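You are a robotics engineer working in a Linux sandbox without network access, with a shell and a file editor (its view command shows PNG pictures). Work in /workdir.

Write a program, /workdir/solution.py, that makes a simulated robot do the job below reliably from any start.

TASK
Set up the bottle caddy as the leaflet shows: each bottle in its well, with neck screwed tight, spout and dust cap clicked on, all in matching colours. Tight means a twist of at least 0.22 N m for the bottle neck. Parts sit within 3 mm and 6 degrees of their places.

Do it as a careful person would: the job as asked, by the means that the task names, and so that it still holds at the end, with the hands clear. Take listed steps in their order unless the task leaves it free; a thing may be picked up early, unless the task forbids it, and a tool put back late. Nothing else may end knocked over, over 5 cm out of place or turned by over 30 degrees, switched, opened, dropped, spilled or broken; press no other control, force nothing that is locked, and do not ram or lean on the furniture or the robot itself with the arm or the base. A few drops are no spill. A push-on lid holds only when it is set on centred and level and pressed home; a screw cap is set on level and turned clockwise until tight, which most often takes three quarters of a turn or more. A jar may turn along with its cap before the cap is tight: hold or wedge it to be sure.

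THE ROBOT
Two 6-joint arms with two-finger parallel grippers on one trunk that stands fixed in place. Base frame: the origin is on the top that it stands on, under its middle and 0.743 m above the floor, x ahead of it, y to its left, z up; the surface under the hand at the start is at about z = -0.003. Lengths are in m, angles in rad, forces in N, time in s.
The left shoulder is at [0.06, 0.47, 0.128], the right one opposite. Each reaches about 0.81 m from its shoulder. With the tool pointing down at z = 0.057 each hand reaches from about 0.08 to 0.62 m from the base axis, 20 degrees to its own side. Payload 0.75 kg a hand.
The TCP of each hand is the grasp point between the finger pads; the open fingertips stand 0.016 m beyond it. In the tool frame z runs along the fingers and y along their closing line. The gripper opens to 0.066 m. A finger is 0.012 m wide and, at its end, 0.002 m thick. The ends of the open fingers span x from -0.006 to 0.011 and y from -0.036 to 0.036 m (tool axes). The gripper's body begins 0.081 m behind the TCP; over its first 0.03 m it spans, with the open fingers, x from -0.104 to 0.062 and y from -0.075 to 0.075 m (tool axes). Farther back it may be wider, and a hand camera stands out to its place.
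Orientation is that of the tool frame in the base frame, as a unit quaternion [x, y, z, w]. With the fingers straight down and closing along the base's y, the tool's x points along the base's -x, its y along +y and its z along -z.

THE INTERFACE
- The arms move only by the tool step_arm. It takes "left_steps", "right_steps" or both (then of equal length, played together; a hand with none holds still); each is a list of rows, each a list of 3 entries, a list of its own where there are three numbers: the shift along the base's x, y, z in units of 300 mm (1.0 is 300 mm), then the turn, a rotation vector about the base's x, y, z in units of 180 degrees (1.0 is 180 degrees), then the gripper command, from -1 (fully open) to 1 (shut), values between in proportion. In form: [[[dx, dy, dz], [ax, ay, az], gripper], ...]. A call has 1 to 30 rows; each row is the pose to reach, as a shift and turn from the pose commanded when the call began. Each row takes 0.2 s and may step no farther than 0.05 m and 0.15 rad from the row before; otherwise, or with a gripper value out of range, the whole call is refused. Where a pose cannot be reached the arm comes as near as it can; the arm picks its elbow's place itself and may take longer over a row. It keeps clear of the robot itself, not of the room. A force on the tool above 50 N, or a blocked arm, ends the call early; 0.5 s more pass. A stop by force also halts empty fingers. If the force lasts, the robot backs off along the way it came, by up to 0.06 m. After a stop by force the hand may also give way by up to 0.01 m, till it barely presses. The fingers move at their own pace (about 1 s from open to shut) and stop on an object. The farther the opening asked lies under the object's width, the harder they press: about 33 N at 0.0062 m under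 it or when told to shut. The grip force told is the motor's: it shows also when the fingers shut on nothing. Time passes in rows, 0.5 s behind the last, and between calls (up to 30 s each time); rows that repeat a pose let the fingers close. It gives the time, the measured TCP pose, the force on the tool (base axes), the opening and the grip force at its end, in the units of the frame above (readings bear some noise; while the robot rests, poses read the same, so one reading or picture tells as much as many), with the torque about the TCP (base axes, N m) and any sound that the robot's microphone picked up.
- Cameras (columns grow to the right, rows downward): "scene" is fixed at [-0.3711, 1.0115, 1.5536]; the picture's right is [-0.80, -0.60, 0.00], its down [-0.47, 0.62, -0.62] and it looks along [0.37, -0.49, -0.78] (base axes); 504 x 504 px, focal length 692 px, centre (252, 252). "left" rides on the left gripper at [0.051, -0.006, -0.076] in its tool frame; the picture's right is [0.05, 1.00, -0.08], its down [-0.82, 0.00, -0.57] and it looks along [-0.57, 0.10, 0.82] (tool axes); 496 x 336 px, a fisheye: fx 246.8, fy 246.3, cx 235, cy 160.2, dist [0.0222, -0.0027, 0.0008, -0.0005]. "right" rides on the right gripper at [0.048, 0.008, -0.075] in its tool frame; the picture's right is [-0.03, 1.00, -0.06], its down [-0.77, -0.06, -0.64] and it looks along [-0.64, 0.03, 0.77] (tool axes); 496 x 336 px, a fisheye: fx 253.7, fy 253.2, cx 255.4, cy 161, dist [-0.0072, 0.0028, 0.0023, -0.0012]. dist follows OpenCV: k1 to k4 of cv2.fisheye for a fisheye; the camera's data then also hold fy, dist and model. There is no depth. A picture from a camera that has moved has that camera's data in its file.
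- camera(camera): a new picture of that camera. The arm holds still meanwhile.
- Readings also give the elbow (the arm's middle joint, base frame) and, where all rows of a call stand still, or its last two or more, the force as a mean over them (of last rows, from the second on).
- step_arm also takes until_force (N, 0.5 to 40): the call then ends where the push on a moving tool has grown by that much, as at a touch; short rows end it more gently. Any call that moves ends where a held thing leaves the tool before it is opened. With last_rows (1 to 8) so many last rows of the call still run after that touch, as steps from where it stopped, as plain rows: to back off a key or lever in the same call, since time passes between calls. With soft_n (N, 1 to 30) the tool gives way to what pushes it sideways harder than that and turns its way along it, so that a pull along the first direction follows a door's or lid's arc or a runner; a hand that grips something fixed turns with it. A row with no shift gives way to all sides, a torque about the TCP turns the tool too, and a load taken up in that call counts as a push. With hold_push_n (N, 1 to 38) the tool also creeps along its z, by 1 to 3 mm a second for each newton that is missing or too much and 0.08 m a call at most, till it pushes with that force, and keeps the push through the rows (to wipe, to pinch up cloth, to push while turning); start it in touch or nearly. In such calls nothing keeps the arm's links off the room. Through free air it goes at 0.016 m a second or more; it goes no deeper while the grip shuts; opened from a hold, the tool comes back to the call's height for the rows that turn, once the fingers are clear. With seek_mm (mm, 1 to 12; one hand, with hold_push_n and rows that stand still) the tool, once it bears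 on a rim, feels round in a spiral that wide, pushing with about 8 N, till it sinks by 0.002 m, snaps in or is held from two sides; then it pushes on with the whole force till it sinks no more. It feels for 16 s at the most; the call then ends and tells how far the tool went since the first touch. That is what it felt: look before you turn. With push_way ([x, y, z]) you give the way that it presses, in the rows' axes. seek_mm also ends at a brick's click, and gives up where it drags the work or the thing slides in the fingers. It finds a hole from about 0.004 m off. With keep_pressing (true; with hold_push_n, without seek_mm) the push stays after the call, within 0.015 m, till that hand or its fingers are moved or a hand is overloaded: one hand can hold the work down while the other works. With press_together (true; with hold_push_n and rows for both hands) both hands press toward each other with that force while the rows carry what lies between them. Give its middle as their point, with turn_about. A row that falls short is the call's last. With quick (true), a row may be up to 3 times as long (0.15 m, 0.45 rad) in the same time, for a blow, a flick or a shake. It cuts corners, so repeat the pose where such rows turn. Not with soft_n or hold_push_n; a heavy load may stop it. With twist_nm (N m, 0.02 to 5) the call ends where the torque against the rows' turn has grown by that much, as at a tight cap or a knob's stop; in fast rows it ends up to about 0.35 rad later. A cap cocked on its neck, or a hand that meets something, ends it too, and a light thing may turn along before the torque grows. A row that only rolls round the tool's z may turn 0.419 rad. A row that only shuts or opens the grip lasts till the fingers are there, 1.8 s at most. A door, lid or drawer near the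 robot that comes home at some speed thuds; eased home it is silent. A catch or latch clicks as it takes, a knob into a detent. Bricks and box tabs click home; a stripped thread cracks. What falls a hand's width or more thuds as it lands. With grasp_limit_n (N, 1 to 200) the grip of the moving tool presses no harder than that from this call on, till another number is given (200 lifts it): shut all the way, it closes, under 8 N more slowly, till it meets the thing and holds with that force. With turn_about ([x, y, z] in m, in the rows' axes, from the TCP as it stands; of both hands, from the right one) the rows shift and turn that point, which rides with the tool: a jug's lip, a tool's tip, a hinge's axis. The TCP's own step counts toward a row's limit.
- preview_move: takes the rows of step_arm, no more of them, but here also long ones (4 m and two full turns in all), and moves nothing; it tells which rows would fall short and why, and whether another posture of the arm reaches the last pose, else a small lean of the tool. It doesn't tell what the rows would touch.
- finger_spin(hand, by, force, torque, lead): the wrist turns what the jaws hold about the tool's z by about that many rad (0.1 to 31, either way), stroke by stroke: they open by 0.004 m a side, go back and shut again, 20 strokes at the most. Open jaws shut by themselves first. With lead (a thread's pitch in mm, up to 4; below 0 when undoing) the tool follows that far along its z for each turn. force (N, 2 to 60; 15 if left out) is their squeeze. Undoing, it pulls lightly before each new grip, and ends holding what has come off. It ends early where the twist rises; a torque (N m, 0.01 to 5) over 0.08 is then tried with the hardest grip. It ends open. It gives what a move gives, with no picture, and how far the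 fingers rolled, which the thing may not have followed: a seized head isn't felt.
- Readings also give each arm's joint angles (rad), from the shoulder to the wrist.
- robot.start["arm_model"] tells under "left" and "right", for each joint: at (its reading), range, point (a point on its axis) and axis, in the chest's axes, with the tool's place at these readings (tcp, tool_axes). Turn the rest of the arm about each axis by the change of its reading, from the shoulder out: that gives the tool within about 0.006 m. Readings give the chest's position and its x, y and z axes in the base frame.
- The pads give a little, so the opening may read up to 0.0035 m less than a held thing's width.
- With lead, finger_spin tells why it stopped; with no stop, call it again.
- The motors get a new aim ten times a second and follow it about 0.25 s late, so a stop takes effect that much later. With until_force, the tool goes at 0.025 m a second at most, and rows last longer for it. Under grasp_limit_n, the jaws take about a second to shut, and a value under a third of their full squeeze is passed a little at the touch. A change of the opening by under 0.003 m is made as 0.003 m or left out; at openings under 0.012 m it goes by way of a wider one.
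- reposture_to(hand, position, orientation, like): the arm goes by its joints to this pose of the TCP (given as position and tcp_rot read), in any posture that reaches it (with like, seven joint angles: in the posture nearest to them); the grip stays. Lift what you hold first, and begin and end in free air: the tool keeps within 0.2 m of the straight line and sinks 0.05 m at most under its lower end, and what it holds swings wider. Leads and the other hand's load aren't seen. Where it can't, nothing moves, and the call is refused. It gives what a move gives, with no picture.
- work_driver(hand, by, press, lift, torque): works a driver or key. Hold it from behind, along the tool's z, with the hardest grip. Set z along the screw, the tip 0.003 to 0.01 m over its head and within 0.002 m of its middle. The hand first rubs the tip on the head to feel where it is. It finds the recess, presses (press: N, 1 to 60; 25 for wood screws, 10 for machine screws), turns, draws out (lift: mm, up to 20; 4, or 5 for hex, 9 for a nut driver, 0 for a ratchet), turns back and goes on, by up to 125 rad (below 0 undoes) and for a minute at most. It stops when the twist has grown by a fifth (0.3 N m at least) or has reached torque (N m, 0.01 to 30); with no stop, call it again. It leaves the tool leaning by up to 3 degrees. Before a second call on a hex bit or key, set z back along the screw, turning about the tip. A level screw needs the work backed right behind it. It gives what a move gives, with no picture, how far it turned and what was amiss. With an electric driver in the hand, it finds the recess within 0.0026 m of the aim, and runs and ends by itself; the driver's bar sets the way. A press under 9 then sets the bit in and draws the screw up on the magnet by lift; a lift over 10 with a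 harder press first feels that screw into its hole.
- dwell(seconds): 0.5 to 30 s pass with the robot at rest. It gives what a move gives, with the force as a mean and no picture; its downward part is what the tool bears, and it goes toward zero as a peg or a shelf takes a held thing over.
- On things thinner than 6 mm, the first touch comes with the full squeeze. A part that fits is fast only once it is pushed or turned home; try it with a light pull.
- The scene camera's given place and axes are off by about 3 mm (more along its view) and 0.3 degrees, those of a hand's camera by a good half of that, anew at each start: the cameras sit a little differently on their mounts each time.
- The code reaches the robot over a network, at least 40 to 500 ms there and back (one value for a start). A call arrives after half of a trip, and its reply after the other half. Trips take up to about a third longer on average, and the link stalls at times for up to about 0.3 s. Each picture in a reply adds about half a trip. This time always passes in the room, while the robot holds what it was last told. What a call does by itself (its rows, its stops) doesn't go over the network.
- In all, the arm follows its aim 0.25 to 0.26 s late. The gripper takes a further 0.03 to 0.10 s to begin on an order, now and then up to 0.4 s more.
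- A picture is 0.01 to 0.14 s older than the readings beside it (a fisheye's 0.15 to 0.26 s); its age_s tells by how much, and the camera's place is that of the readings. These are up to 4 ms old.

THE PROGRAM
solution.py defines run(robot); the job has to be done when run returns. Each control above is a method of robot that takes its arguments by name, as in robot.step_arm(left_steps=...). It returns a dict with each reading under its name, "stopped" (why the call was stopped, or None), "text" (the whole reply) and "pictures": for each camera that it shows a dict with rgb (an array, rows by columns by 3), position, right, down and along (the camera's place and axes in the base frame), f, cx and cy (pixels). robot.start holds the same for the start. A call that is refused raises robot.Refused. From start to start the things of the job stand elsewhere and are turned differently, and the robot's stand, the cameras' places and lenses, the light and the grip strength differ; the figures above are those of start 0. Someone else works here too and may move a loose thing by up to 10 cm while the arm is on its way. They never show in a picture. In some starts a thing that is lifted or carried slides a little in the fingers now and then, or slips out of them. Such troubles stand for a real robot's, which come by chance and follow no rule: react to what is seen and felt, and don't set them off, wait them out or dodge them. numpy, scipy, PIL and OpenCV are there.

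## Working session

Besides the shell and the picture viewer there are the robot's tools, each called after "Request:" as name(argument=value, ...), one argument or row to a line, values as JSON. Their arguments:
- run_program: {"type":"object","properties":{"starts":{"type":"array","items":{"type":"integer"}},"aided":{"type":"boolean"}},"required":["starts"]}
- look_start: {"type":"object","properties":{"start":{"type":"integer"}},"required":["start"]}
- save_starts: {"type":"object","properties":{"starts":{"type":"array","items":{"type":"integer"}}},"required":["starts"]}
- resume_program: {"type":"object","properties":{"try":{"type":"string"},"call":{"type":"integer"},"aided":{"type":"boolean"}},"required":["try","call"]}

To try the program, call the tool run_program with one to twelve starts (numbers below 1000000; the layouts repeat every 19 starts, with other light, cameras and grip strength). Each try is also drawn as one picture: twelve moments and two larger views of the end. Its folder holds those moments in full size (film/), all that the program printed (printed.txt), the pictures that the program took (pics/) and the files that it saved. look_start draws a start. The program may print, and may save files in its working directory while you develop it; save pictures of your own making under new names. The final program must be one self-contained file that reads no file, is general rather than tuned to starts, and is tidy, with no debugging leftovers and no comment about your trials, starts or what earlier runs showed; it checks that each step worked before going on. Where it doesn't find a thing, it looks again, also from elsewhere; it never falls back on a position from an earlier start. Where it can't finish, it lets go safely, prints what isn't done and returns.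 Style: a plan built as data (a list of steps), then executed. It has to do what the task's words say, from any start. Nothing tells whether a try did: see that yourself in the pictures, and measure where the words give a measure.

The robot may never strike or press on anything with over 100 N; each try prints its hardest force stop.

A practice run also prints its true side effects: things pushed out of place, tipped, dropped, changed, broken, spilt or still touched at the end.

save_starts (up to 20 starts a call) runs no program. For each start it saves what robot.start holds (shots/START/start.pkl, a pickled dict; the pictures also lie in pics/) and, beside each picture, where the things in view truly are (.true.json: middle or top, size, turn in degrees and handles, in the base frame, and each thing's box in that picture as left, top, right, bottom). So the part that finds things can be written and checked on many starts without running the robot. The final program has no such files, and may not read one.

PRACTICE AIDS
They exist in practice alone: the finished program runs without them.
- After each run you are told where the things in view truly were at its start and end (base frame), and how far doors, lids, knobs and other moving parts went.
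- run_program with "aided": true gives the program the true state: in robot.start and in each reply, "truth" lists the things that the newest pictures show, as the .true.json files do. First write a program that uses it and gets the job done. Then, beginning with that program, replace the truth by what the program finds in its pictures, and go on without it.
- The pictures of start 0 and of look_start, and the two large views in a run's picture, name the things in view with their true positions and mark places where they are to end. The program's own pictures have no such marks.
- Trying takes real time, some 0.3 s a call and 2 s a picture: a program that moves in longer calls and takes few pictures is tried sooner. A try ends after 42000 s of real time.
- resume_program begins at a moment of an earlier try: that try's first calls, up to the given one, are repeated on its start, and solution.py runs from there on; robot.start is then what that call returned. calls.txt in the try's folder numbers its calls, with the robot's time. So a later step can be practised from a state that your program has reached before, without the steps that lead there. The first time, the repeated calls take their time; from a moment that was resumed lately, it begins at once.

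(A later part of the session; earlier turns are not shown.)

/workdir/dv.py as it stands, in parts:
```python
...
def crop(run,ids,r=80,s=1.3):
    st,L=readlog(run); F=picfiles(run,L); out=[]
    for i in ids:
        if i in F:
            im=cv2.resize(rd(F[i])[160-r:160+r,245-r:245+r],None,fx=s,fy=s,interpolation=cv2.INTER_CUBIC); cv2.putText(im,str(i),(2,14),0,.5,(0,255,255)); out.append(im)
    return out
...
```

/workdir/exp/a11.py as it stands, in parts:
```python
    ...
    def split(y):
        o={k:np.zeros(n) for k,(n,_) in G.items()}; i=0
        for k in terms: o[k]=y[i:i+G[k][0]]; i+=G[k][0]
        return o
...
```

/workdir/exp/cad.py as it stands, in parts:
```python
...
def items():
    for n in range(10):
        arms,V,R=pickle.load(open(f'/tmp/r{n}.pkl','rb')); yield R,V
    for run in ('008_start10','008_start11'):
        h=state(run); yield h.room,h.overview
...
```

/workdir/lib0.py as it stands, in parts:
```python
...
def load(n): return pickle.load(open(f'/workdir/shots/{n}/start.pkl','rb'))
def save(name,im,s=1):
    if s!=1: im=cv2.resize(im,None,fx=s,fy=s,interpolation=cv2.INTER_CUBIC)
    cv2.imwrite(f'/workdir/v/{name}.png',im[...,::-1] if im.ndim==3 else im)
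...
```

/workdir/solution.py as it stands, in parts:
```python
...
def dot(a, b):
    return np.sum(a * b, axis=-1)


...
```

Request:
run_program(
  starts=[149,150,151,152,153,154,155,156,157,158,159,160],
)

```text
start 149: the program ran to its end; ended at 2123 s after 1537 calls; force stops 0; side effects: none; picture: runs/045_start149/film.png
truly, at the start (base frame, m): lime bottle middle [0.42, -0.143, 0.05], turned -20.0 degrees; orange bottle middle [0.458, 0.398, 0.05], turned -90.0 degrees; hibiscus bottle middle [0.573, 0.284, 0.05], turned 6.0 degrees; agave bottle middle [0.417, -0.015, 0.05], turned -131.0 degrees; copper jigger middle [0.145, 0.076, 0.04], turned -125.0 degrees; bottle neck middle [0.184, -0.034, 0.02], turned -67.0 degrees; pour spout middle [0.212, -0.218, 0.008], turned -111.0 degrees; dust cap middle [0.194, 0.232, 0.004], turned 97.0 degrees; bottle neck middle [0.614, -0.366, 0.02], turned 85.0 degrees; pour spout middle [0.156, -0.231, 0.009], turned 12.0 degrees; dust cap middle [0.234, 0.45, 0.004], turned 114.0 degrees; bottle neck middle [0.517, -0.382, 0.02], turned -121.0 degrees; pour spout middle [0.348, -0.265, 0.009], turned -33.0 degrees; dust cap middle [0.363, 0.406, 0.019], turned 162.0 degrees; bottle neck middle [0.256, -0.3, 0.02], turned 154.0 degrees; pour spout middle [0.227, -0.39, 0.008], turned -49.0 degrees
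truly, at the end (base frame, m): lime bottle middle [0.325, 0.131, 0.068], turned 84.0 degrees; orange bottle middle [0.317, 0.053, 0.068], turned -6.0 degrees; hibiscus bottle middle [0.309, -0.024, 0.068], turned -6.0 degrees; agave bottle middle [0.301, -0.102, 0.068], turned -96.0 degrees; copper jigger middle [0.295, -0.175, 0.058], turned -102.0 degrees; bottle neck middle [0.325, 0.131, 0.133], turned 52.0 degrees; pour spout middle [0.325, 0.131, 0.171], turned -149.0 degrees; dust cap middle [0.325, 0.131, 0.185], turned 75.0 degrees; bottle neck middle [0.317, 0.053, 0.133], turned 22.0 degrees; pour spout middle [0.317, 0.053, 0.171], turned -158.0 degrees; dust cap middle [0.317, 0.053, 0.185], turned -146.0 degrees; bottle neck middle [0.309, -0.024, 0.133], turned 172.0 degrees; pour spout middle [0.309, -0.024, 0.171], turned -36.0 degrees; dust cap middle [0.309, -0.024, 0.186], turned -159.0 degrees; bottle neck middle [0.301, -0.102, 0.133], turned -28.0 degrees; pour spout middle [0.301, -0.102, 0.171], turned -134.0 degrees
insert yellow spout: the yellow spout is not where it should be
The caddy is set up.

start 150: the program ran to its end; ended at 2113 s after 1421 calls; force stops 0; side effects: none; picture: runs/045_start150/film.png
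truly, at the start (base frame, m): lime bottle middle [0.13, -0.036, 0.05], turned 77.0 degrees; orange bottle middle [0.431, 0.488, 0.05], turned -35.0 degrees; hibiscus bottle middle [0.383, 0.124, 0.05], turned 166.0 degrees; agave bottle middle [0.394, 0.234, 0.05], turned 57.0 degrees; copper jigger middle [0.342, 0.507, 0.039], turned -170.0 degrees; bottle neck middle [0.16, -0.301, 0.019], turned 41.0 degrees; pour spout middle [0.247, -0.187, 0.008], turned -72.0 degrees; dust cap middle [0.181, 0.096, 0.003], turned -129.0 degrees; bottle neck middle [0.386, -0.466, 0.019], turned -176.0 degrees; pour spout middle [0.496, -0.292, 0.022], turned -63.0 degrees; dust cap middle [0.136, 0.31, 0.003], turned 143.0 degrees; bottle neck middle [0.312, -0.313, 0.019], turned 1.0 degrees; pour spout middle [0.441, -0.373, 0.008], turned 105.0 degrees; dust cap middle [0.29, 0.308, 0.004], turned 67.0 degrees; bottle neck middle [0.563, -0.193, 0.019], turned -59.0 degrees; pour spout middle [0.43, -0.002, 0.008], turned -155.0 degrees
truly, at the end (base frame, m): orange bottle middle [0.287, 0.121, 0.068], turned -85.0 degrees; hibiscus bottle middle [0.296, 0.043, 0.068], turned 95.0 degrees; agave bottle middle [0.305, -0.036, 0.068], turned 96.0 degrees; copper jigger middle [0.314, -0.109, 0.058], turned -117.0 degrees; pour spout middle [0.278, 0.2, 0.173], turned -137.0 degrees; dust cap middle [0.278, 0.2, 0.188], turned 75.0 degrees; bottle neck middle [0.287, 0.121, 0.134], turned -66.0 degrees; pour spout middle [0.287, 0.121, 0.173], turned -158.0 degrees; dust cap middle [0.287, 0.121, 0.188], turned 178.0 degrees; bottle neck middle [0.296, 0.043, 0.134], turned 8.0 degrees; pour spout middle [0.296, 0.043, 0.173], turned -159.0 degrees; dust cap middle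 [0.296, 0.043, 0.188], turned 149.0 degrees; bottle neck middle [0.305, -0.036, 0.134], turned 145.0 degrees; pour spout middle [0.305, -0.036, 0.173], turned -134.0 degrees; dust cap middle [0.305, -0.036, 0.188], turned -169.0 degrees; parts holder middle [0.225, 0.393, 0.011], turned -100.0 degrees
insert red neck: the red bottle is not where it should be
The caddy is set up.

start 151: the program ran to its end; ended at 2217 s after 1514 calls; force stops 0; side effects: none; picture: runs/045_start151/film.png
truly, at the start (base frame, m): lime bottle middle [0.178, 0.255, 0.054], turned -160.0 degrees; orange bottle middle [0.43, 0.182, 0.054], turned 57.0 degrees; hibiscus bottle middle [0.571, 0.357, 0.054], turned -151.0 degrees; agave bottle middle [0.422, 0.03, 0.054], turned 160.0 degrees; copper jigger middle [0.459, 0.253, 0.043], turned -15.0 degrees; bottle neck middle [0.255, -0.429, 0.023], turned -59.0 degrees; pour spout middle [0.42, -0.19, 0.012], turned 113.0 degrees; dust cap middle [0.337, 0.351, 0.008], turned 101.0 degrees; bottle neck middle [-0.001, -0.209, 0.023], turned -161.0 degrees; pour spout middle [0.317, -0.312, 0.012], turned -15.0 degrees; dust cap middle [0.431, 0.364, 0.008], turned -178.0 degrees; bottle neck middle [0.136, -0.201, 0.023], turned 37.0 degrees; pour spout middle [0.264, -0.279, 0.012], turned -103.0 degrees; dust cap middle [0.19, 0.179, 0.008], turned 95.0 degrees; bottle neck middle [0.508, -0.469, 0.023], turned -38.0 degrees; pour spout middle [0.533, -0.339, 0.012], turned -35.0 degrees
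truly, at the end (base frame, m): lime bottle middle [0.335, 0.115, 0.072], turned -96.0 degrees; orange bottle middle [0.327, 0.037, 0.072], turned 84.0 degrees; hibiscus bottle middle [0.32, -0.042, 0.072], turned 174.0 degrees; agave bottle middle [0.312, -0.121, 0.072], turned 84.0 degrees; copper jigger middle [0.304, -0.194, 0.062], turned 146.0 degrees; bottle neck middle [0.335, 0.115, 0.138], turned -37.0 degrees; pour spout middle [0.335, 0.115, 0.176], turned -161.0 degrees; dust cap middle [0.335, 0.115, 0.191], turned 37.0 degrees; bottle neck middle [0.327, 0.037, 0.138], turned -125.0 degrees; pour spout middle [0.327, 0.037, 0.176], turned 178.0 degrees; dust cap middle [0.327, 0.037, 0.191], turned 167.0 degrees; bottle neck middle [0.32, -0.042, 0.138], turned -123.0 degrees; pour spout middle [0.32, -0.042, 0.176], turned 179.0 degrees; dust cap middle [0.32, -0.042, 0.191], turned 136.0 degrees; bottle neck middle [0.312, -0.121, 0.138], turned 134.0 degrees; pour spout middle [0.312, -0.121, 0.176], turned -23.0 degrees
insert red spout: the red spout is not where it should be
insert yellow cap: the fingers did not get round the yellow cap
The caddy is set up.

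start 152: the program ran to its end; ended at 2396 s after 1457 calls; force stops 0; side effects: none; picture: runs/045_start152/film.png
truly, at the start (base frame, m): lime bottle middle [0.436, 0.065, 0.051], turned 85.0 degrees; orange bottle middle [0.33, 0.37, 0.051], turned -161.0 degrees; hibiscus bottle middle [0.445, 0.364, 0.051], turned -136.0 degrees; agave bottle middle [0.391, 0.244, 0.051], turned -57.0 degrees; copper jigger middle [0.186, -0.244, 0.04], turned 82.0 degrees; bottle neck middle [0.235, -0.508, 0.02], turned 48.0 degrees; pour spout middle [0.509, -0.292, 0.009], turned -11.0 degrees; dust cap middle [0.348, 0.467, 0.004], turned 94.0 degrees; bottle neck middle [0.222, -0.303, 0.02], turned -142.0 degrees; pour spout middle [0.395, -0.142, 0.009], turned 1.0 degrees; dust cap middle [0.16, 0.051, 0.004], turned -116.0 degrees; bottle neck middle [0.423, -0.019, 0.02], turned 168.0 degrees; pour spout middle [0.301, -0.305, 0.009], turned -14.0 degrees; dust cap middle [0.508, 0.472, 0.004], turned 119.0 degrees; bottle neck middle [0.172, -0.09, 0.02], turned -154.0 degrees; pour spout middle [0.439, -0.491, 0.009], turned -19.0 degrees
truly, at the end (base frame, m): lime bottle middle [0.321, 0.151, 0.069], turned -2.0 degrees; orange bottle middle [0.32, 0.072, 0.069], turned 179.0 degrees; hibiscus bottle middle [0.318, -0.007, 0.069], turned 89.0 degrees; agave bottle middle [0.316, -0.086, 0.069], turned -1.0 degrees; copper jigger middle [0.315, -0.16, 0.058], turned -1.0 degrees; bottle neck middle [0.321, 0.151, 0.135], turned -3.0 degrees; pour spout middle [0.321, 0.151, 0.173], turned -130.0 degrees; dust cap middle [0.321, 0.151, 0.188], turned 22.0 degrees; bottle neck middle [0.32, 0.072, 0.135], turned -117.0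 degrees; pour spout middle [0.32, 0.072, 0.173], turned -157.0 degrees; dust cap middle [0.32, 0.072, 0.188], turned 171.0 degrees; bottle neck middle [0.318, -0.007, 0.135], turned -138.0 degrees; pour spout middle [0.318, -0.007, 0.173], turned -101.0 degrees; dust cap middle [0.318, -0.007, 0.188], turned 176.0 degrees; bottle neck middle [0.316, -0.086, 0.135], turned -146.0 degrees; pour spout middle [0.316, -0.086, 0.173], turned -64.0 degrees
insert yellow cap: the yellow cap lies the other way round
The caddy is set up.

start 153: the program ran to its end; ended at 2665 s after 1583 calls; force stops 0; side effects: none; picture: runs/045_start153/film.png
truly, at the start (base frame, m): lime bottle middle [0.463, 0.365, 0.047], turned -28.0 degrees; orange bottle middle [0.315, 0.214, 0.02], turned -39.0 degrees; hibiscus bottle middle [0.46, 0.147, 0.047], turned -166.0 degrees; agave bottle middle [0.409, 0.063, 0.047], turned 81.0 degrees; copper jigger middle [0.177, 0.031, 0.037], turned -11.0 degrees; bottle neck middle [0.54, -0.392, 0.019], turned 142.0 degrees; pour spout middle [0.337, -0.531, 0.008], turned 174.0 degrees; dust cap middle [0.184, 0.293, 0.004], turned 9.0 degrees; bottle neck middle [0.186, -0.434, 0.019], turned 110.0 degrees; pour spout middle [0.431, -0.183, 0.008], turned 9.0 degrees; dust cap middle [0.534, 0.453, 0.004], turned 165.0 degrees; bottle neck middle [0.137, -0.089, 0.019], turned 19.0 degrees; pour spout middle [0.292, -0.483, 0.008], turned 24.0 degrees; dust cap middle [0.596, 0.358, 0.004], turned 75.0 degrees; bottle neck middle [0.187, -0.202, 0.019], turned -73.0 degrees; pour spout middle [0.379, -0.338, 0.021], turned 162.0 degrees
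truly, at the end (base frame, m): lime bottle middle [0.318, 0.12, 0.064], turned -7.0 degrees; orange bottle middle [0.311, 0.047, 0.064], turned 174.0 degrees; hibiscus bottle middle [0.304, -0.025, 0.064], turned -6.0 degrees; agave bottle middle [0.296, -0.097, 0.064], turned -6.0 degrees; copper jigger middle [0.289, -0.165, 0.054], turned 28.0 degrees; bottle neck middle [0.318, 0.12, 0.124], turned 45.0 degrees; pour spout middle [0.318, 0.12, 0.16], turned -148.0 degrees; dust cap middle [0.318, 0.12, 0.173], turned 176.0 degrees; bottle neck middle [0.311, 0.047, 0.124], turned -68.0 degrees; pour spout middle [0.311, 0.047, 0.16], turned -180.0 degrees; dust cap middle [0.311, 0.047, 0.173], turned 167.0 degrees; bottle neck middle [0.304, -0.025, 0.124], turned -79.0 degrees; pour spout middle [0.304, -0.025, 0.16], turned -177.0 degrees; dust cap middle [0.304, -0.025, 0.173], turned 149.0 degrees; bottle neck middle [0.296, -0.097, 0.124], turned -171.0 degrees; pour spout middle [0.296, -0.097, 0.16], turned -123.0 degrees
insert yellow spout: the fingers did not get round the yellow spout
insert orange cap: the left arm did not get there: stopped in row 6 (left hand): the held thing left the tool; the commanded pose is now the measured one
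The caddy is set up.

start 154: the program ran to its end; ended at 3050 s after 1616 calls; force stops 0; side effects: none; picture: runs/045_start154/film.png
truly, at the start (base frame, m): lime bottle middle [0.347, 0.528, 0.047], turned 127.0 degrees; orange bottle middle [0.168, 0.19, 0.047], turned 132.0 degrees; hibiscus bottle middle [0.612, 0.303, 0.047], turned 74.0 degrees; agave bottle middle [0.396, -0.061, 0.047], turned 58.0 degrees; copper jigger middle [0.439, 0.324, 0.037], turned -149.0 degrees; bottle neck middle [0.317, -0.44, 0.016], turned 60.0 degrees; pour spout middle [0.399, -0.178, 0.005], turned -127.0 degrees; dust cap middle [0.248, 0.48, 0.0], turned -131.0 degrees; bottle neck middle [0.09, 0.025, 0.016], turned -99.0 degrees; pour spout middle [0.175, -0.18, 0.005], turned 133.0 degrees; dust cap middle [0.215, 0.254, 0.014], turned 102.0 degrees; bottle neck middle [0.459, -0.484, 0.016], turned 177.0 degrees; pour spout middle [0.486, -0.301, 0.005], turned -29.0 degrees; dust cap middle [0.302, 0.28, 0.0], turned -157.0 degrees; bottle neck middle [0.221, -0.296, 0.016], turned 32.0 degrees; pour spout middle [0.512, -0.382, 0.005], turned -75.0 degrees
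truly, at the end (base frame, m): lime bottle middle [0.312, 0.162, 0.066], turned -3.0 degrees; orange bottle middle [0.308, 0.083, 0.066], turned -3.0 degrees; hibiscus bottle middle [0.304, 0.002, 0.066], turned 177.0 degrees; agave bottle middle [0.3, -0.078, 0.066], turned 177.0 degrees; copper jigger middle [0.295, -0.153, 0.055], turned -32.0 degrees; bottle neck middle [0.312, 0.162, 0.132], turned 77.0 degrees; pour spout middle [0.312, 0.162, 0.172], turned -145.0 degrees; dust cap middle [0.312, 0.162, 0.186], turned 78.0 degrees; bottle neck middle [0.308, 0.083, 0.133], turned 44.0 degrees; pour spout middle [0.308, 0.083, 0.172], turned -56.0 degrees; dust cap middle [0.308, 0.083, 0.186], turned -145.0 degrees; bottle neck middle [0.304, 0.002, 0.132], turned 31.0 degrees; pour spout middle [0.304, 0.002, 0.172], turned -40.0 degrees; dust cap middle [0.304, 0.002, 0.186], turned -144.0 degrees; bottle neck middle [0.3, -0.078, 0.132], turned 68.0 degrees; pour spout middle [0.3, -0.078, 0.172], turned -155.0 degrees
insert copper jigger: the right arm did not get there: stopped in row 4 (right hand): the held thing left the tool; the commanded pose is now the measured one
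insert copper jigger: the right arm did not get there: stopped in row 6 (right hand): the held thing left the tool; the commanded pose is now the measured one
The caddy is set up.

start 155: the program ran to its end; ended at 2088 s after 1455 calls; force stops 0; side effects: none; picture: runs/045_start155/film.png
truly, at the start (base frame, m): lime bottle middle [0.419, -0.154, 0.046], turned -87.0 degrees; orange bottle middle [0.369, 0.056, 0.046], turned 171.0 degrees; hibiscus bottle middle [0.558, 0.252, 0.046], turned 107.0 degrees; agave bottle middle [0.404, 0.168, 0.046], turned 0.0 degrees; copper jigger middle [0.33, 0.275, 0.036], turned -166.0 degrees; bottle neck middle [0.462, -0.314, 0.015], turned 109.0 degrees; pour spout middle [0.222, -0.521, 0.004], turned -54.0 degrees; dust cap middle [0.083, 0.153, 0.013], turned 72.0 degrees; bottle neck middle [0.247, -0.432, 0.015], turned -91.0 degrees; pour spout middle [0.257, -0.345, 0.004], turned -69.0 degrees; dust cap middle [0.253, 0.329, -0.001], turned 107.0 degrees; bottle neck middle [0.175, -0.307, 0.015], turned 60.0 degrees; pour spout middle [0.334, -0.474, 0.018], turned 148.0 degrees; dust cap middle [0.209, 0.355, -0.001], turned 170.0 degrees; bottle neck middle [0.022, -0.26, 0.015], turned 126.0 degrees; pour spout middle [0.404, -0.065, 0.004], turned -131.0 degrees
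truly, at the end (base frame, m): lime bottle middle [0.286, 0.114, 0.065], turned -95.0 degrees; orange bottle middle [0.28, 0.034, 0.065], turned 85.0 degrees; hibiscus bottle middle [0.274, -0.047, 0.065], turned -95.0 degrees; agave bottle middle [0.267, -0.127, 0.065], turned -5.0 degrees; copper jigger middle [0.262, -0.202, 0.054], turned -140.0 degrees; bottle neck middle [0.286, 0.114, 0.132], turned -29.0 degrees; pour spout middle [0.286, 0.114, 0.172], turned -73.0 degrees; dust cap middle [0.286, 0.114, 0.186], turned 16.0 degrees; bottle neck middle [0.28, 0.034, 0.132], turned 43.0 degrees; pour spout middle [0.28, 0.034, 0.172], turned -27.0 degrees; dust cap middle [0.28, 0.034, 0.186], turned -178.0 degrees; bottle neck middle [0.274, -0.047, 0.132], turned 59.0 degrees; pour spout middle [0.274, -0.047, 0.172], turned -111.0 degrees; dust cap middle [0.274, -0.047, 0.186], turned 170.0 degrees; bottle neck middle [0.267, -0.127, 0.132], turned 167.0 degrees; pour spout middle [0.267, -0.127, 0.172], turned -157.0 degrees
The caddy is set up.

start 156: the program ran to its end; ended at 2137 s after 1425 calls; force stops 0; side effects: none; picture: runs/045_start156/film.png
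truly, at the start (base frame, m): lime bottle middle [0.549, 0.468, 0.054], turned 154.0 degrees; orange bottle middle [0.447, 0.274, 0.054], turned 54.0 degrees; hibiscus bottle middle [0.589, 0.264, 0.054], turned -151.0 degrees; agave bottle middle [0.419, -0.002, 0.054], turned -9.0 degrees; copper jigger middle [0.182, -0.057, 0.043], turned 99.0 degrees; bottle neck middle [0.527, -0.433, 0.022], turned -64.0 degrees; pour spout middle [0.228, -0.474, 0.009], turned 11.0 degrees; dust cap middle [0.172, 0.252, 0.005], turned 85.0 degrees; bottle neck middle [0.275, -0.58, 0.022], turned -72.0 degrees; pour spout middle [0.309, -0.478, 0.01], turned -15.0 degrees; dust cap middle [0.305, 0.211, 0.005], turned 75.0 degrees; bottle neck middle [0.558, -0.301, 0.022], turned -5.0 degrees; pour spout middle [0.322, -0.296, 0.01], turned 158.0 degrees; bottle neck middle [0.078, -0.284, 0.022], turned 168.0 degrees; pour spout middle [0.082, -0.218, 0.01], turned 177.0 degrees; dust cap middle [0.194, 0.473, 0.005], turned -162.0 degrees
truly, at the end (base frame, m): lime bottle middle [0.301, 0.128, 0.074], turned 179.0 degrees; orange bottle middle [0.3, 0.043, 0.074], turned -91.0 degrees; hibiscus bottle middle [0.297, -0.041, 0.074], turned 89.0 degrees; agave bottle middle [0.297, -0.126, 0.074], turned -1.0 degrees; copper jigger middle [0.293, -0.204, 0.063], turned 147.0 degrees; bottle neck middle [0.301, 0.128, 0.144], turned 90.0 degrees; pour spout middle [0.301, 0.128, 0.185], turned -115.0 degrees; dust cap middle [0.301, 0.128, 0.201], turned -143.0 degrees; bottle neck middle [0.3, 0.043, 0.144], turned -29.0 degrees; pour spout middle [0.3, 0.043, 0.185], turned -159.0 degrees; dust cap middle [0.3, 0.043, 0.201], turned -143.0 degrees; bottle neck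 middle [0.297, -0.041, 0.144], turned 128.0 degrees; pour spout middle [0.297, -0.041, 0.185], turned -111.0 degrees; dust cap middle [0.297, -0.041, 0.201], turned -172.0 degrees; bottle neck middle [0.297, -0.126, 0.144], turned 132.0 degrees; pour spout middle [0.297, -0.126, 0.185], turned -159.0 degrees
insert yellow spout: the yellow spout is not where it should be
insert yellow cap: the yellow cap does not go in
The caddy is set up.

start 157: the program ran to its end; ended at 1959 s after 1379 calls; force stops 0; side effects: none; picture: runs/045_start157/film.png
truly, at the start (base frame, m): lime bottle middle [0.119, 0.331, 0.049], turned -111.0 degrees; orange bottle middle [0.337, 0.284, 0.049], turned 173.0 degrees; hibiscus bottle middle [0.344, -0.366, 0.049], turned -41.0 degrees; agave bottle middle [0.352, 0.453, 0.049], turned 154.0 degrees; copper jigger middle [0.461, 0.402, 0.039], turned 38.0 degrees; bottle neck middle [0.413, -0.16, 0.02], turned -30.0 degrees; pour spout middle [0.349, -0.3, 0.009], turned 100.0 degrees; dust cap middle [0.24, 0.227, 0.005], turned 144.0 degrees; bottle neck middle [0.213, -0.451, 0.02], turned -4.0 degrees; pour spout middle [0.555, -0.258, 0.009], turned -41.0 degrees; dust cap middle [0.329, 0.372, 0.005], turned 77.0 degrees; bottle neck middle [0.561, -0.466, 0.02], turned -75.0 degrees; pour spout middle [0.351, -0.464, 0.009], turned -64.0 degrees; dust cap middle [0.438, 0.216, 0.005], turned 131.0 degrees; bottle neck middle [0.172, -0.083, 0.02], turned 40.0 degrees; pour spout middle [0.25, -0.268, 0.009], turned 2.0 degrees
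truly, at the end (base frame, m): lime bottle middle [0.346, 0.152, 0.066], turned -8.0 degrees; orange bottle middle [0.336, 0.078, 0.066], turned 82.0 degrees; hibiscus bottle middle [0.324, 0.005, 0.066], turned -98.0 degrees; agave bottle middle [0.313, -0.069, 0.066], turned -8.0 degrees; copper jigger middle [0.303, -0.137, 0.056], turned -90.0 degrees; bottle neck middle [0.346, 0.152, 0.128], turned -21.0 degrees; pour spout middle [0.346, 0.152, 0.164], turned -138.0 degrees; dust cap middle [0.346, 0.152, 0.178], turned -150.0 degrees; bottle neck middle [0.336, 0.078, 0.128], turned 3.0 degrees; pour spout middle [0.336, 0.078, 0.164], turned 180.0 degrees; dust cap middle [0.336, 0.078, 0.178], turned -150.0 degrees; bottle neck middle [0.324, 0.005, 0.128], turned -37.0 degrees; pour spout middle [0.324, 0.005, 0.164], turned -32.0 degrees; dust cap middle [0.324, 0.005, 0.178], turned 168.0 degrees; bottle neck middle [0.313, -0.069, 0.128], turned 123.0 degrees; pour spout middle [0.313, -0.069, 0.164], turned -46.0 degrees
The caddy is set up.

start 158: the program ran to its end; ended at 2322 s after 1527 calls; force stops 0; side effects: none; picture: runs/045_start158/film.png
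truly, at the start (base frame, m): lime bottle middle [0.364, 0.411, 0.048], turned -93.0 degrees; orange bottle middle [0.407, -0.06, 0.048], turned -1.0 degrees; hibiscus bottle middle [0.595, 0.303, 0.048], turned -165.0 degrees; agave bottle middle [0.437, 0.124, 0.048], turned 127.0 degrees; copper jigger middle [0.188, 0.26, 0.039], turned -2.0 degrees; bottle neck middle [0.238, 0.075, 0.019], turned -148.0 degrees; pour spout middle [0.472, -0.477, 0.009], turned 34.0 degrees; dust cap middle [0.39, 0.334, 0.005], turned -152.0 degrees; bottle neck middle [0.118, -0.349, 0.019], turned 171.0 degrees; pour spout middle [0.376, -0.457, 0.009], turned -72.0 degrees; dust cap middle [0.293, 0.218, 0.018], turned -155.0 degrees; bottle neck middle [0.094, -0.231, 0.019], turned 101.0 degrees; pour spout middle [0.252, -0.301, 0.009], turned -116.0 degrees; dust cap middle [0.463, 0.417, 0.005], turned 33.0 degrees; bottle neck middle [0.16, -0.079, 0.019], turned 16.0 degrees; pour spout middle [0.513, -0.343, 0.009], turned -60.0 degrees
truly, at the end (base frame, m): lime bottle middle [0.338, 0.128, 0.066], turned 172.0 degrees; orange bottle middle [0.329, 0.054, 0.066], turned -8.0 degrees; hibiscus bottle middle [0.318, -0.02, 0.066], turned 82.0 degrees; agave bottle middle [0.308, -0.094, 0.066], turned 172.0 degrees; copper jigger middle [0.298, -0.163, 0.056], turned -85.0 degrees; bottle neck middle [0.338, 0.128, 0.128], turned -78.0 degrees; pour spout middle [0.338, 0.128, 0.164], turned -153.0 degrees; dust cap middle [0.338, 0.128, 0.178], turned 76.0 degrees; bottle neck middle [0.329, 0.054, 0.128], turned 167.0 degrees; pour spout middle [0.329, 0.054, 0.164], turned -164.0 degrees; dust cap middle [0.329, 0.054, 0.178], turned -152.0 degrees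; bottle neck middle [0.318, -0.02, 0.128], turned 141.0 degrees; pour spout middle [0.318, -0.02, 0.164], turned -165.0 degrees; dust cap middle [0.318, -0.02, 0.178], turned -174.0 degrees; bottle neck middle [0.308, -0.094, 0.128], turned 100.0 degrees; pour spout middle [0.308, -0.094, 0.164], turned -46.0 degrees
insert green cap: the left arm did not get there: stopped in row 6 (left hand): the held thing left the tool; the commanded pose is now the measured one
The caddy is set up.

start 159: the program ran to its end; ended at 2314 s after 1398 calls; force stops 0; side effects: none; picture: runs/045_start159/film.png
truly, at the start (base frame, m): lime bottle middle [0.513, 0.413, 0.055], turned 174.0 degrees; orange bottle middle [0.44, 0.028, 0.055], turned -134.0 degrees; hibiscus bottle middle [0.401, 0.335, 0.055], turned 18.0 degrees; agave bottle middle [0.339, -0.333, 0.055], turned -91.0 degrees; copper jigger middle [0.059, 0.212, 0.044], turned 147.0 degrees; bottle neck middle [0.13, 0.046, 0.023], turned -70.0 degrees; pour spout middle [0.329, -0.426, 0.011], turned 19.0 degrees; dust cap middle [0.37, 0.51, 0.006], turned 179.0 degrees; bottle neck middle [0.183, -0.336, 0.023], turned -167.0 degrees; pour spout middle [0.386, -0.21, 0.011], turned -56.0 degrees; dust cap middle [0.231, 0.222, 0.006], turned 119.0 degrees; bottle neck middle [0.198, -0.102, 0.023], turned 137.0 degrees; pour spout middle [0.263, -0.419, 0.011], turned -142.0 degrees; dust cap middle [0.311, 0.4, 0.006], turned 53.0 degrees; bottle neck middle [0.565, -0.28, 0.023], turned 58.0 degrees; pour spout middle [0.271, -0.318, 0.011], turned -2.0 degrees
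truly, at the end (base frame, m): lime bottle middle [0.317, 0.171, 0.075], turned -93.0 degrees; orange bottle middle [0.313, 0.087, 0.075], turned -4.0 degrees; hibiscus bottle middle [0.309, 0.003, 0.075], turned -3.0 degrees; agave bottle middle [0.305, -0.082, 0.075], turned 87.0 degrees; copper jigger middle [0.301, -0.161, 0.064], turned 144.0 degrees; bottle neck middle [0.317, 0.171, 0.145], turned -154.0 degrees; pour spout middle [0.317, 0.171, 0.186], turned -147.0 degrees; dust cap middle [0.317, 0.171, 0.202], turned 33.0 degrees; bottle neck middle [0.313, 0.087, 0.145], turned -116.0 degrees; pour spout middle [0.313, 0.087, 0.186], turned -167.0 degrees; dust cap middle [0.313, 0.087, 0.202], turned 170.0 degrees; bottle neck middle [0.309, 0.003, 0.145], turned -21.0 degrees; pour spout middle [0.309, 0.003, 0.186], turned -144.0 degrees; dust cap middle [0.309, 0.003, 0.202], turned 161.0 degrees; bottle neck middle [0.305, -0.082, 0.145], turned 2.0 degrees; pour spout middle [0.305, -0.082, 0.186], turned -63.0 degrees
The caddy is set up.

start 160: the program ran to its end; ended at 2262 s after 1499 calls; force stops 0; side effects: none; picture: runs/045_start160/film.png
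truly, at the start (base frame, m): lime bottle middle [0.47, 0.2, 0.043], turned 28.0 degrees; orange bottle middle [0.422, 0.431, 0.043], turned 33.0 degrees; hibiscus bottle middle [0.436, -0.133, 0.043], turned 142.0 degrees; agave bottle middle [0.204, 0.336, 0.043], turned -172.0 degrees; copper jigger middle [0.484, 0.333, 0.033], turned -66.0 degrees; bottle neck middle [0.334, -0.52, 0.014], turned 163.0 degrees; pour spout middle [0.189, -0.301, 0.003], turned -165.0 degrees; dust cap middle [0.436, 0.039, -0.001], turned 150.0 degrees; bottle neck middle [0.337, -0.371, 0.014], turned 142.0 degrees; pour spout middle [0.245, -0.491, 0.003], turned -93.0 degrees; dust cap middle [0.2, 0.194, -0.001], turned 105.0 degrees; bottle neck middle [0.148, -0.045, 0.014], turned -89.0 degrees; pour spout middle [0.189, -0.403, 0.003], turned -27.0 degrees; dust cap middle [0.398, 0.215, -0.001], turned 157.0 degrees; bottle neck middle [0.554, -0.354, 0.014], turned -157.0 degrees; pour spout middle [0.54, -0.27, 0.003], turned 150.0 degrees
truly, at the end (base frame, m): lime bottle middle [0.354, 0.085, 0.06], turned 83.0 degrees; orange bottle middle [0.345, 0.008, 0.06], turned -97.0 degrees; hibiscus bottle middle [0.336, -0.066, 0.06], turned 173.0 degrees; agave bottle middle [0.327, -0.141, 0.06], turned 173.0 degrees; copper jigger middle [0.319, -0.21, 0.05], turned 167.0 degrees; bottle neck middle [0.354, 0.085, 0.123], turned -110.0 degrees; pour spout middle [0.354, 0.085, 0.16], turned 97.0 degrees; dust cap middle [0.354, 0.085, 0.174], turned 29.0 degrees; bottle neck middle [0.345, 0.008, 0.123], turned 64.0 degrees; pour spout middle [0.345, 0.008, 0.16], turned -167.0 degrees; dust cap middle [0.345, 0.008, 0.174], turned 165.0 degrees; bottle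 neck middle [0.336, -0.066, 0.123], turned 162.0 degrees; pour spout middle [0.336, -0.066, 0.16], turned -106.0 degrees; dust cap middle [0.336, -0.066, 0.174], turned 59.0 degrees; bottle neck middle [0.327, -0.141, 0.123], turned 79.0 degrees; pour spout middle [0.327, -0.141, 0.16], turned -93.0 degrees
insert green spout: the green spout is not where it should be
The caddy is set up.
```

```bash
cd /workdir; ls runs/045_start149 runs/045_start149/film; ls runs/045_start149/pics | tail -4; tail -5 runs/045_start149/calls.txt | cut -c1-400; grep -c -i snap runs/045_start1*/calls.txt; grep finger_spin runs/045_start149/calls.txt | head -5 | cut -c1-400; cat runs/045_start149/printed.txt | cut -c1-300
```

```text
runs/045_start149:
calls.txt
film
film.png
pics
printed.txt
solution.py

runs/045_start149/film:
00_0s.png
01_57s.png
02_108s.png
03_212s.png
04_322s.png
05_496s.png
06_765s.png
07_954s.png
08_1176s.png
09_1450s.png
10_1783s.png
11_2123s.png
993_right.json
993_right.png
995_right.json
995_right.png
1533 2112.1 s step_arm
1534 2112.2 s camera
1535 2114.2 s step_arm
1536 2114.3 s camera
1537 2122.5 s step_arm
runs/045_start149/calls.txt:0
runs/045_start150/calls.txt:0
runs/045_start151/calls.txt:0
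runs/045_start152/calls.txt:0
runs/045_start153/calls.txt:0
runs/045_start154/calls.txt:0
runs/045_start155/calls.txt:0
runs/045_start156/calls.txt:0
runs/045_start157/calls.txt:0
runs/045_start158/calls.txt:0
runs/045_start159/calls.txt:0
runs/045_start160/calls.txt:0
insert yellow spout: the yellow spout is not where it should be
The caddy is set up.
```

View /workdir/runs/045_start156/film.png

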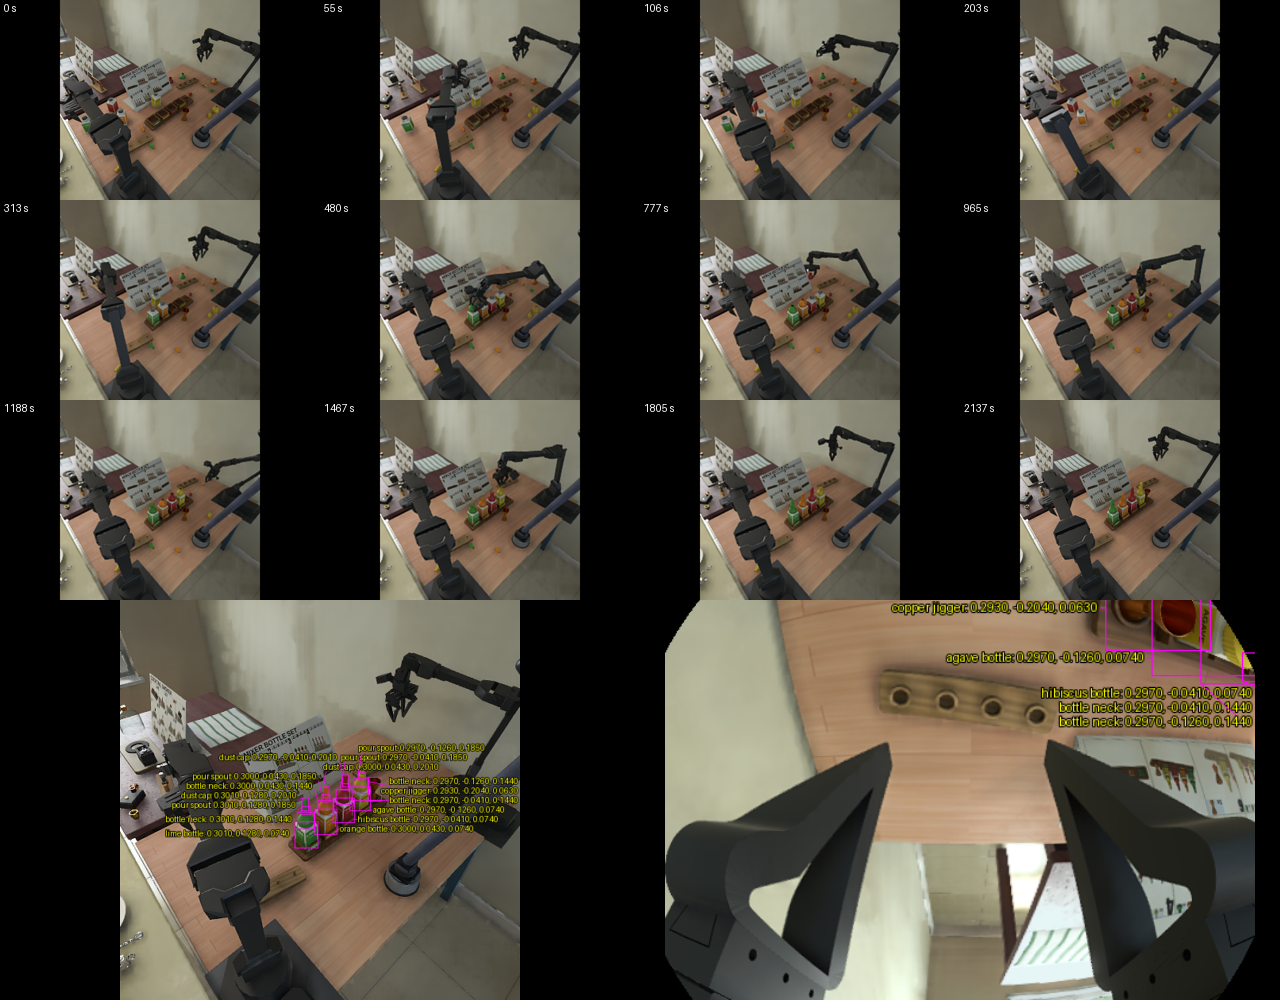

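```bash
cd /workdir && cat > exp/lastcap.py <<'E'
import sys, glob, json, re, numpy as np, cv2
from PIL import Image
run=sys.argv[1]
# yellow bottle's x, y and the cap's expected middle height, from the reply
ends=json.loads(sys.argv[2])
tiles=[]
for s,(x,y,z) in ends.items():
    d=f'runs/{run}_start{s}/pics'
    fs=sorted(glob.glob(d+'/*.json'),key=lambda f:int(f.split('/')[-1].split('_')[0]))
    got=[]
    for f in fs[::-1][:60]:
        if 'true' in f or 'scene' in f: continue
        c=json.load(open(f))
        p=np.array([x,y,z])-c['position']; q=np.array([c['right'],c['down'],c['along']])@p
        r=np.hypot(*q[:2]); th=np.arctan2(r,q[2]); ff=c.get('f',c.get('fx'))
        u,v=c['cx']+ff*th*q[0]/r,c['cy']+ff*th*q[1]/r
        if 60<u<436 and 40<v<290 and np.linalg.norm(p)<0.25:
            im=Image.open(f[:-5]+'.png').convert('RGB'); h=int(max(50,ff*0.05/np.linalg.norm(p)))
            t=np.array(im.crop((u-h,v-h,u+h,v+h)).resize((300,300),Image.LANCZOS))
            cv2.putText(t,f"{s} {f.split('/')[-1][:-5]}/{fs[-1].split('/')[-1].split('_')[0]}",(3,14),0,0.5,(0,255,255),1); got.append(t); break
    tiles+=got or [np.zeros((300,300,3),np.uint8)]
while len(tiles)%4: tiles.append(np.zeros((300,300,3),np.uint8))
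import os; os.makedirs('v',exist_ok=True)
Image.fromarray(np.vstack([np.hstack(tiles[i:i+4]) for i in range(0,len(tiles),4)])).save('v/a.png')
E
python3 exp/lastcap.py 045 '{"149":[0.301,-0.102,0.185],"150":[0.305,-0.036,0.188],"151":[0.312,-0.121,0.191],"152":[0.316,-0.086,0.188],"153":[0.296,-0.097,0.173],"154":[0.3,-0.078,0.186],"155":[0.267,-0.127,0.186],"156":[0.297,-0.126,0.201],"157":[0.313,-0.069,0.178],"158":[0.308,-0.094,0.178],"159":[0.305,-0.082,0.202],"160":[0.327,-0.141,0.174]}'
python3 - <<'E'
import glob, numpy as np
from PIL import Image
t=[]
for d in sorted(glob.glob('/workdir/runs/045_*')):
    im=Image.open(sorted(glob.glob(d+'/film/*'))[-1]).convert('RGB'); w,h=im.size
    t.append(np.array(im.crop((w*.3,h*.3,w*.8,h*.75)).resize((330,300),Image.LANCZOS)))
print(w,h)
Image.fromarray(np.vstack([np.hstack(t[i:i+4]) for i in range(0,12,4)])).save('/workdir/v/b.png')
E
```

```text
640 400
```

View /workdir/v/a.png

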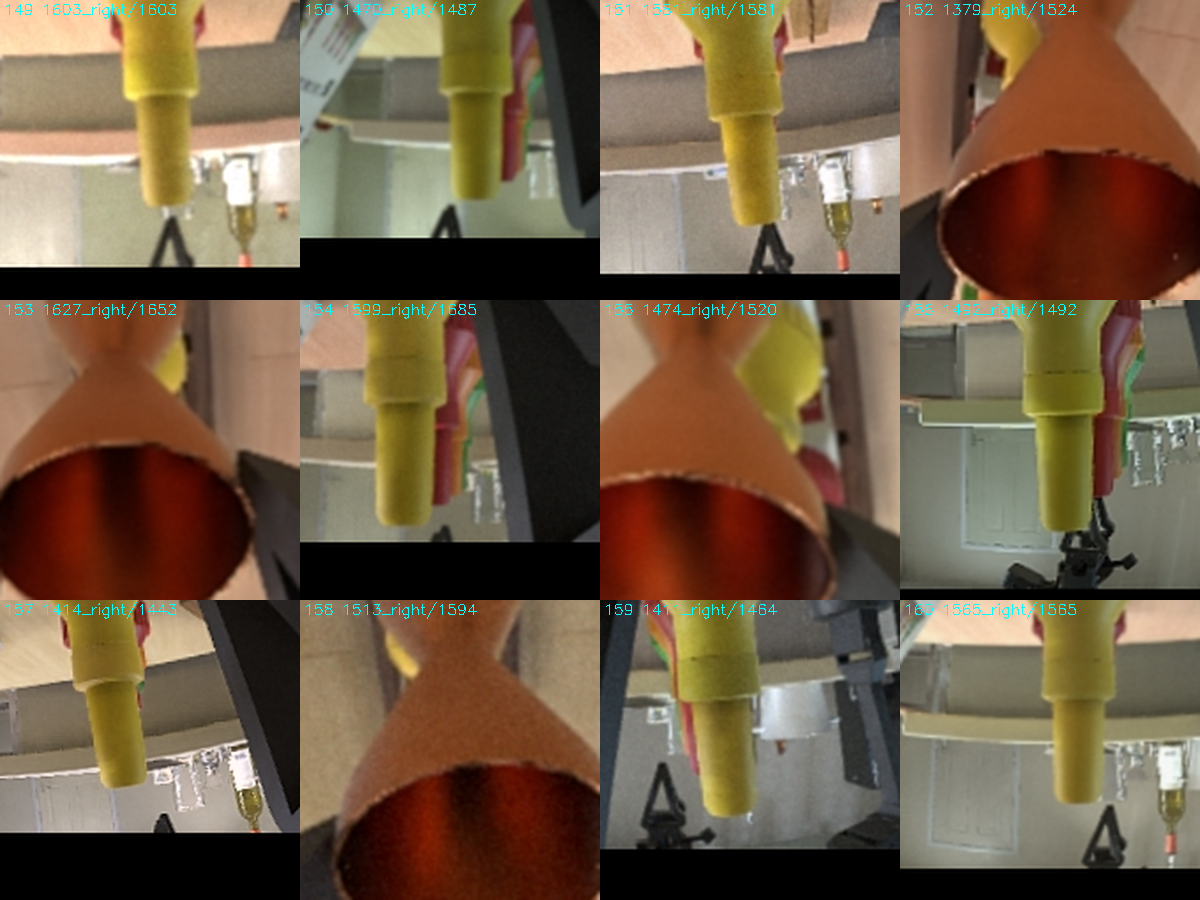

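View /workdir/v/b.png

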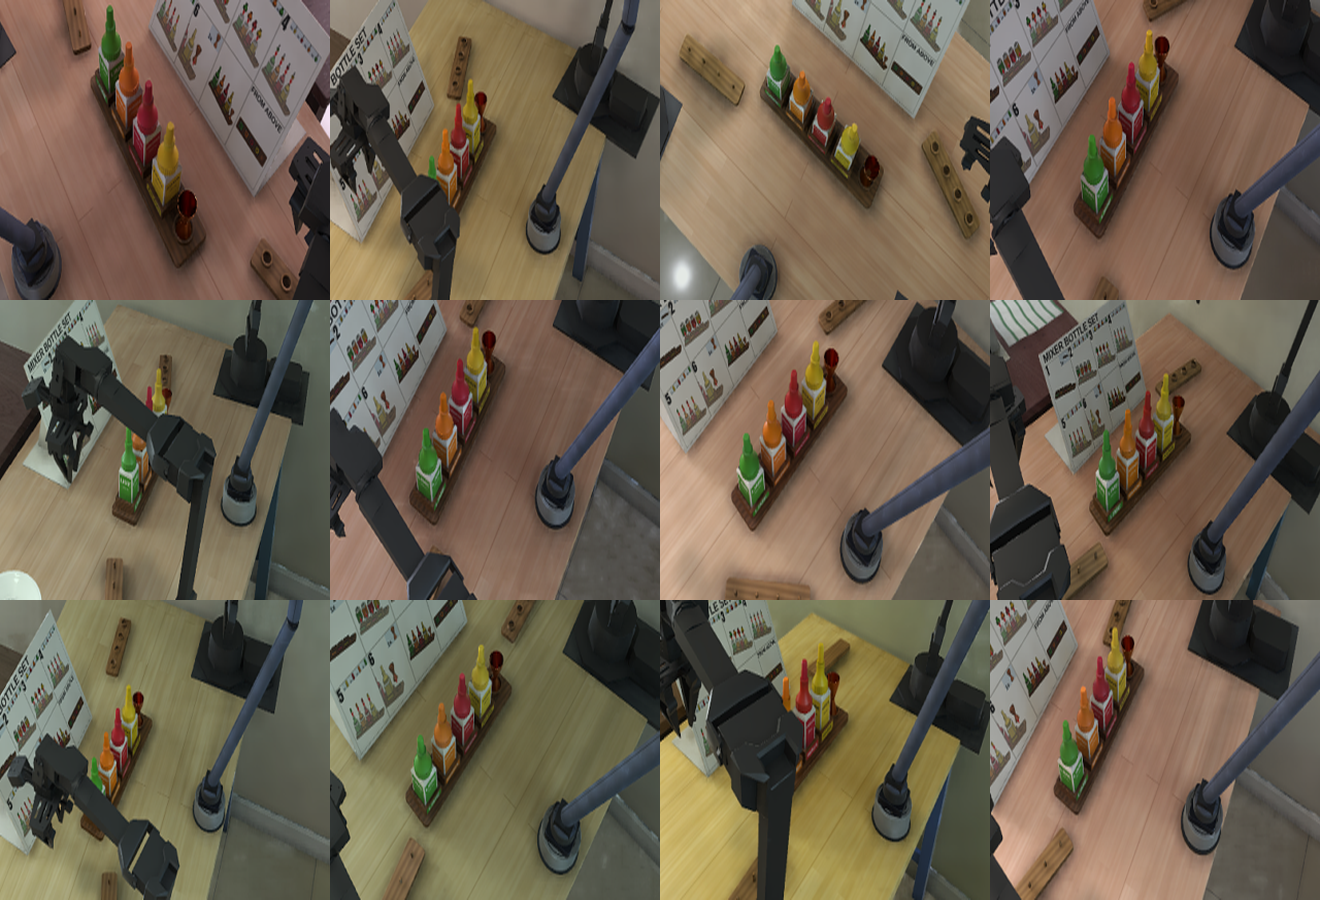

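```bash
cd /workdir && cat > exp/lastcap2.py <<'E'
import sys, glob, json, numpy as np, cv2
from PIL import Image
run=sys.argv[1]; ends=json.loads(sys.argv[2]); rows=[]
for s,(x,y,z) in ends.items():
    fs=sorted(glob.glob(f'runs/{run}_start{s}/pics/*.json'),key=lambda f:int(f.split('/')[-1].split('_')[0]))
    got=[]
    for f in fs[::-1][:120]:
        if 'true' in f or 'scene' in f: continue
        c=json.load(open(f))
        p=np.array([x,y,z])-c['position']; q=np.array([c['right'],c['down'],c['along']])@p
        r=np.hypot(*q[:2]); th=np.arctan2(r,q[2]); ff=c.get('f',c.get('fx'))
        u,v=c['cx']+ff*th*q[0]/r,c['cy']+ff*th*q[1]/r
        if 20<u<476 and 10<v<335 and np.linalg.norm(p)<0.25:
            im=Image.open(f[:-5]+'.png').convert('RGB'); h=int(max(50,ff*0.05/np.linalg.norm(p)))
            t=np.array(im.crop((u-h,v-h,u+h,v+h)).resize((220,220),Image.LANCZOS))
            cv2.putText(t,f"{s} {f.split('/')[-1][:-5]}/{fs[-1].split('/')[-1].split('_')[0]}",(3,14),0,0.5,(0,255,255),1); got.append(t)
    rows.append(np.hstack([got[i] for i in [0,1,2,3,min(6,len(got)-1)]]))
Image.fromarray(np.vstack(rows)).save('v/a.png')
E
python3 exp/lastcap2.py 045 '{"152":[0.316,-0.086,0.188],"153":[0.296,-0.097,0.173],"155":[0.267,-0.127,0.186],"158":[0.308,-0.094,0.178]}'
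cat > exp/leaf.py <<'E'
import glob, json, numpy as np, cv2
from PIL import Image
tiles=[]
for d in sorted(glob.glob('runs/045_*')):
    fs=sorted(glob.glob(d+'/pics/*.json'),key=lambda f:int(f.split('/')[-1].split('_')[0]))
    best=None; T=np.array([0.56,0.02,0.09])
    for f in fs[:150]:
        if 'true' in f or 'scene' in f: continue
        c=json.load(open(f)); p=T-c['position']; R=np.array([c['right'],c['down'],c['along']]); q=R@p
        ang=np.arccos(np.dot(q/np.linalg.norm(q),[0,-0.3,0.954]))
        sc=ang+2*np.linalg.norm(p-[0.22,0,-0.12])
        if best is None or sc<best[0]: best=(sc,f)
    t=np.array(Image.open(best[1][:-5]+'.png').convert('RGB').rotate(180)); cv2.putText(t,d[-3:],(3,14),0,0.5,(0,255,255),1); tiles.append(t)
Image.fromarray(np.vstack([np.hstack(tiles[i:i+3]) for i in range(0,12,3)])).save('v/b.png')
E
python3 exp/leaf.py; grep -n "def tighten" -A32 solution.py; grep -n "TIGHT\|leaflet" solution.py
```

```text
1937:    def tighten(self, part):
1938-        """Turns the neck clockwise, stroke by stroke, till it resists with the torque asked for."""
1939-        choice, arc = Approach(self.room, self.arms, part, FASTENING["neck"]).turning()
1940-        arm, rise = choice.arm, PITCH * part.size / (2 * np.pi)
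1941-
1942-        def swing(angle, rise, **options):
1943-            tool, angles = arm.tool(arm.meant), np.linspace(0, angle, 2 + int(abs(angle) / 0.1))[1:]
1944-            screw = shift(np.outer(angles * rise, Z)) @ turn(Z, angles)
1945-            arm.glide(arm.joints_for(tool @ inverse(choice.tool) @ screw @ choice.tool), free=False, **options)
1946-
1947-        def turned():
1948-            return (0.3 - gap(arm.pose, part.pose @ choice.tool)[1][2]) % (2 * np.pi) - 0.3
1949-
1950-        self.close_in(part, choice)
1951-        for _ in range(2 + int(15 / arc)):
1952-            arm.grip(0.0, grasp_limit_n=FASTENING["neck"].squeeze)
1953-            with suppress(Setback):
1954-                swing(-arc, rise, twist_nm=0.2)
1955-            while arm.twist < TIGHT and turned() < arc - 0.1 and arm.width > 42 * MM * part.size:
1956-                swing(-0.03 if arm.twist > 0.2 else -0.05, rise)
1957-            tight = arm.twist >= TIGHT and arm.width > 42 * MM * part.size
1958-            part.pose = shift(-Z * turned() * rise) @ part.pose
1959-            arm.start_anew()
1960-            if tight:
1961-                self.let_go(arm, FULL_OPENING, part)
1962-                return self.check_seat(part, [self.look(arm)], 0)
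1963-            arm.grip(FULL_OPENING)
1964-            swing(turned(), 0)
1965-            part.pose = self.refit(part, [self.look(arm)], self.room.others(part), STANDING)
1966-            arm.settle(part.pose @ choice.tool)
1967-        raise Setback(f"the {part} does not get tight")
1968-
1969-    def click(self, part):
1:"""Sets up the bottle caddy: bottles, necks, spouts, dust caps and the jigger, in the leaflet's order.
1158:def find_leaflet(points, views):
1159:    """The leaflet is the leaning plane that holds most of the points seen."""
1173:    return fixture("leaflet", sheet, place @ shift([MM, (left + right) / 2, foot]), "white")
1176:def balance_white(arm, leaflet, views):
1177:    spots = np.random.default_rng(0).uniform(-0.9, 0.9, (300, 3)) * [0, leaflet.shape.radius, leaflet.height / 2]
1178:    spots = leaflet.world(spots + Z * leaflet.height / 2)
1180:                       for v in views if v.arm is arm and leaflet.local(v.eye)[0] < -0.1])
1188:        self.leaflet = find_leaflet(calibrate(arms, views), views)
1190:            balance_white(arm, self.leaflet, views)
1210:        caddy, score = fit(Thing("caddy", "walnut", place, half[0] / plate[0]), views, [self.leaflet],
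1221:        stand = block(75, self.leaflet.shape.radius / MM, 0, 3, x=75)
1222:        self.fixtures = [self.leaflet, fixture("stand", stand, frame(Z, self.leaflet.pose[:3, 1], self.leaflet.pose[:3, 3])),
1429:          fixture("leaflet", block(10, 330, 0, 340), shift([0.43, 0.03, 0]) @ turn(Y, 30 * DEG)), POLE]
1882:TIGHT = 0.38  # N m: the 0.22 that the neck needs, the wrist's own friction and a margin
1955:            while arm.twist < TIGHT and turned() < arc - 0.1 and arm.width > 42 * MM * part.size:
1957:            tight = arm.twist >= TIGHT and arm.width > 42 * MM * part.size
```

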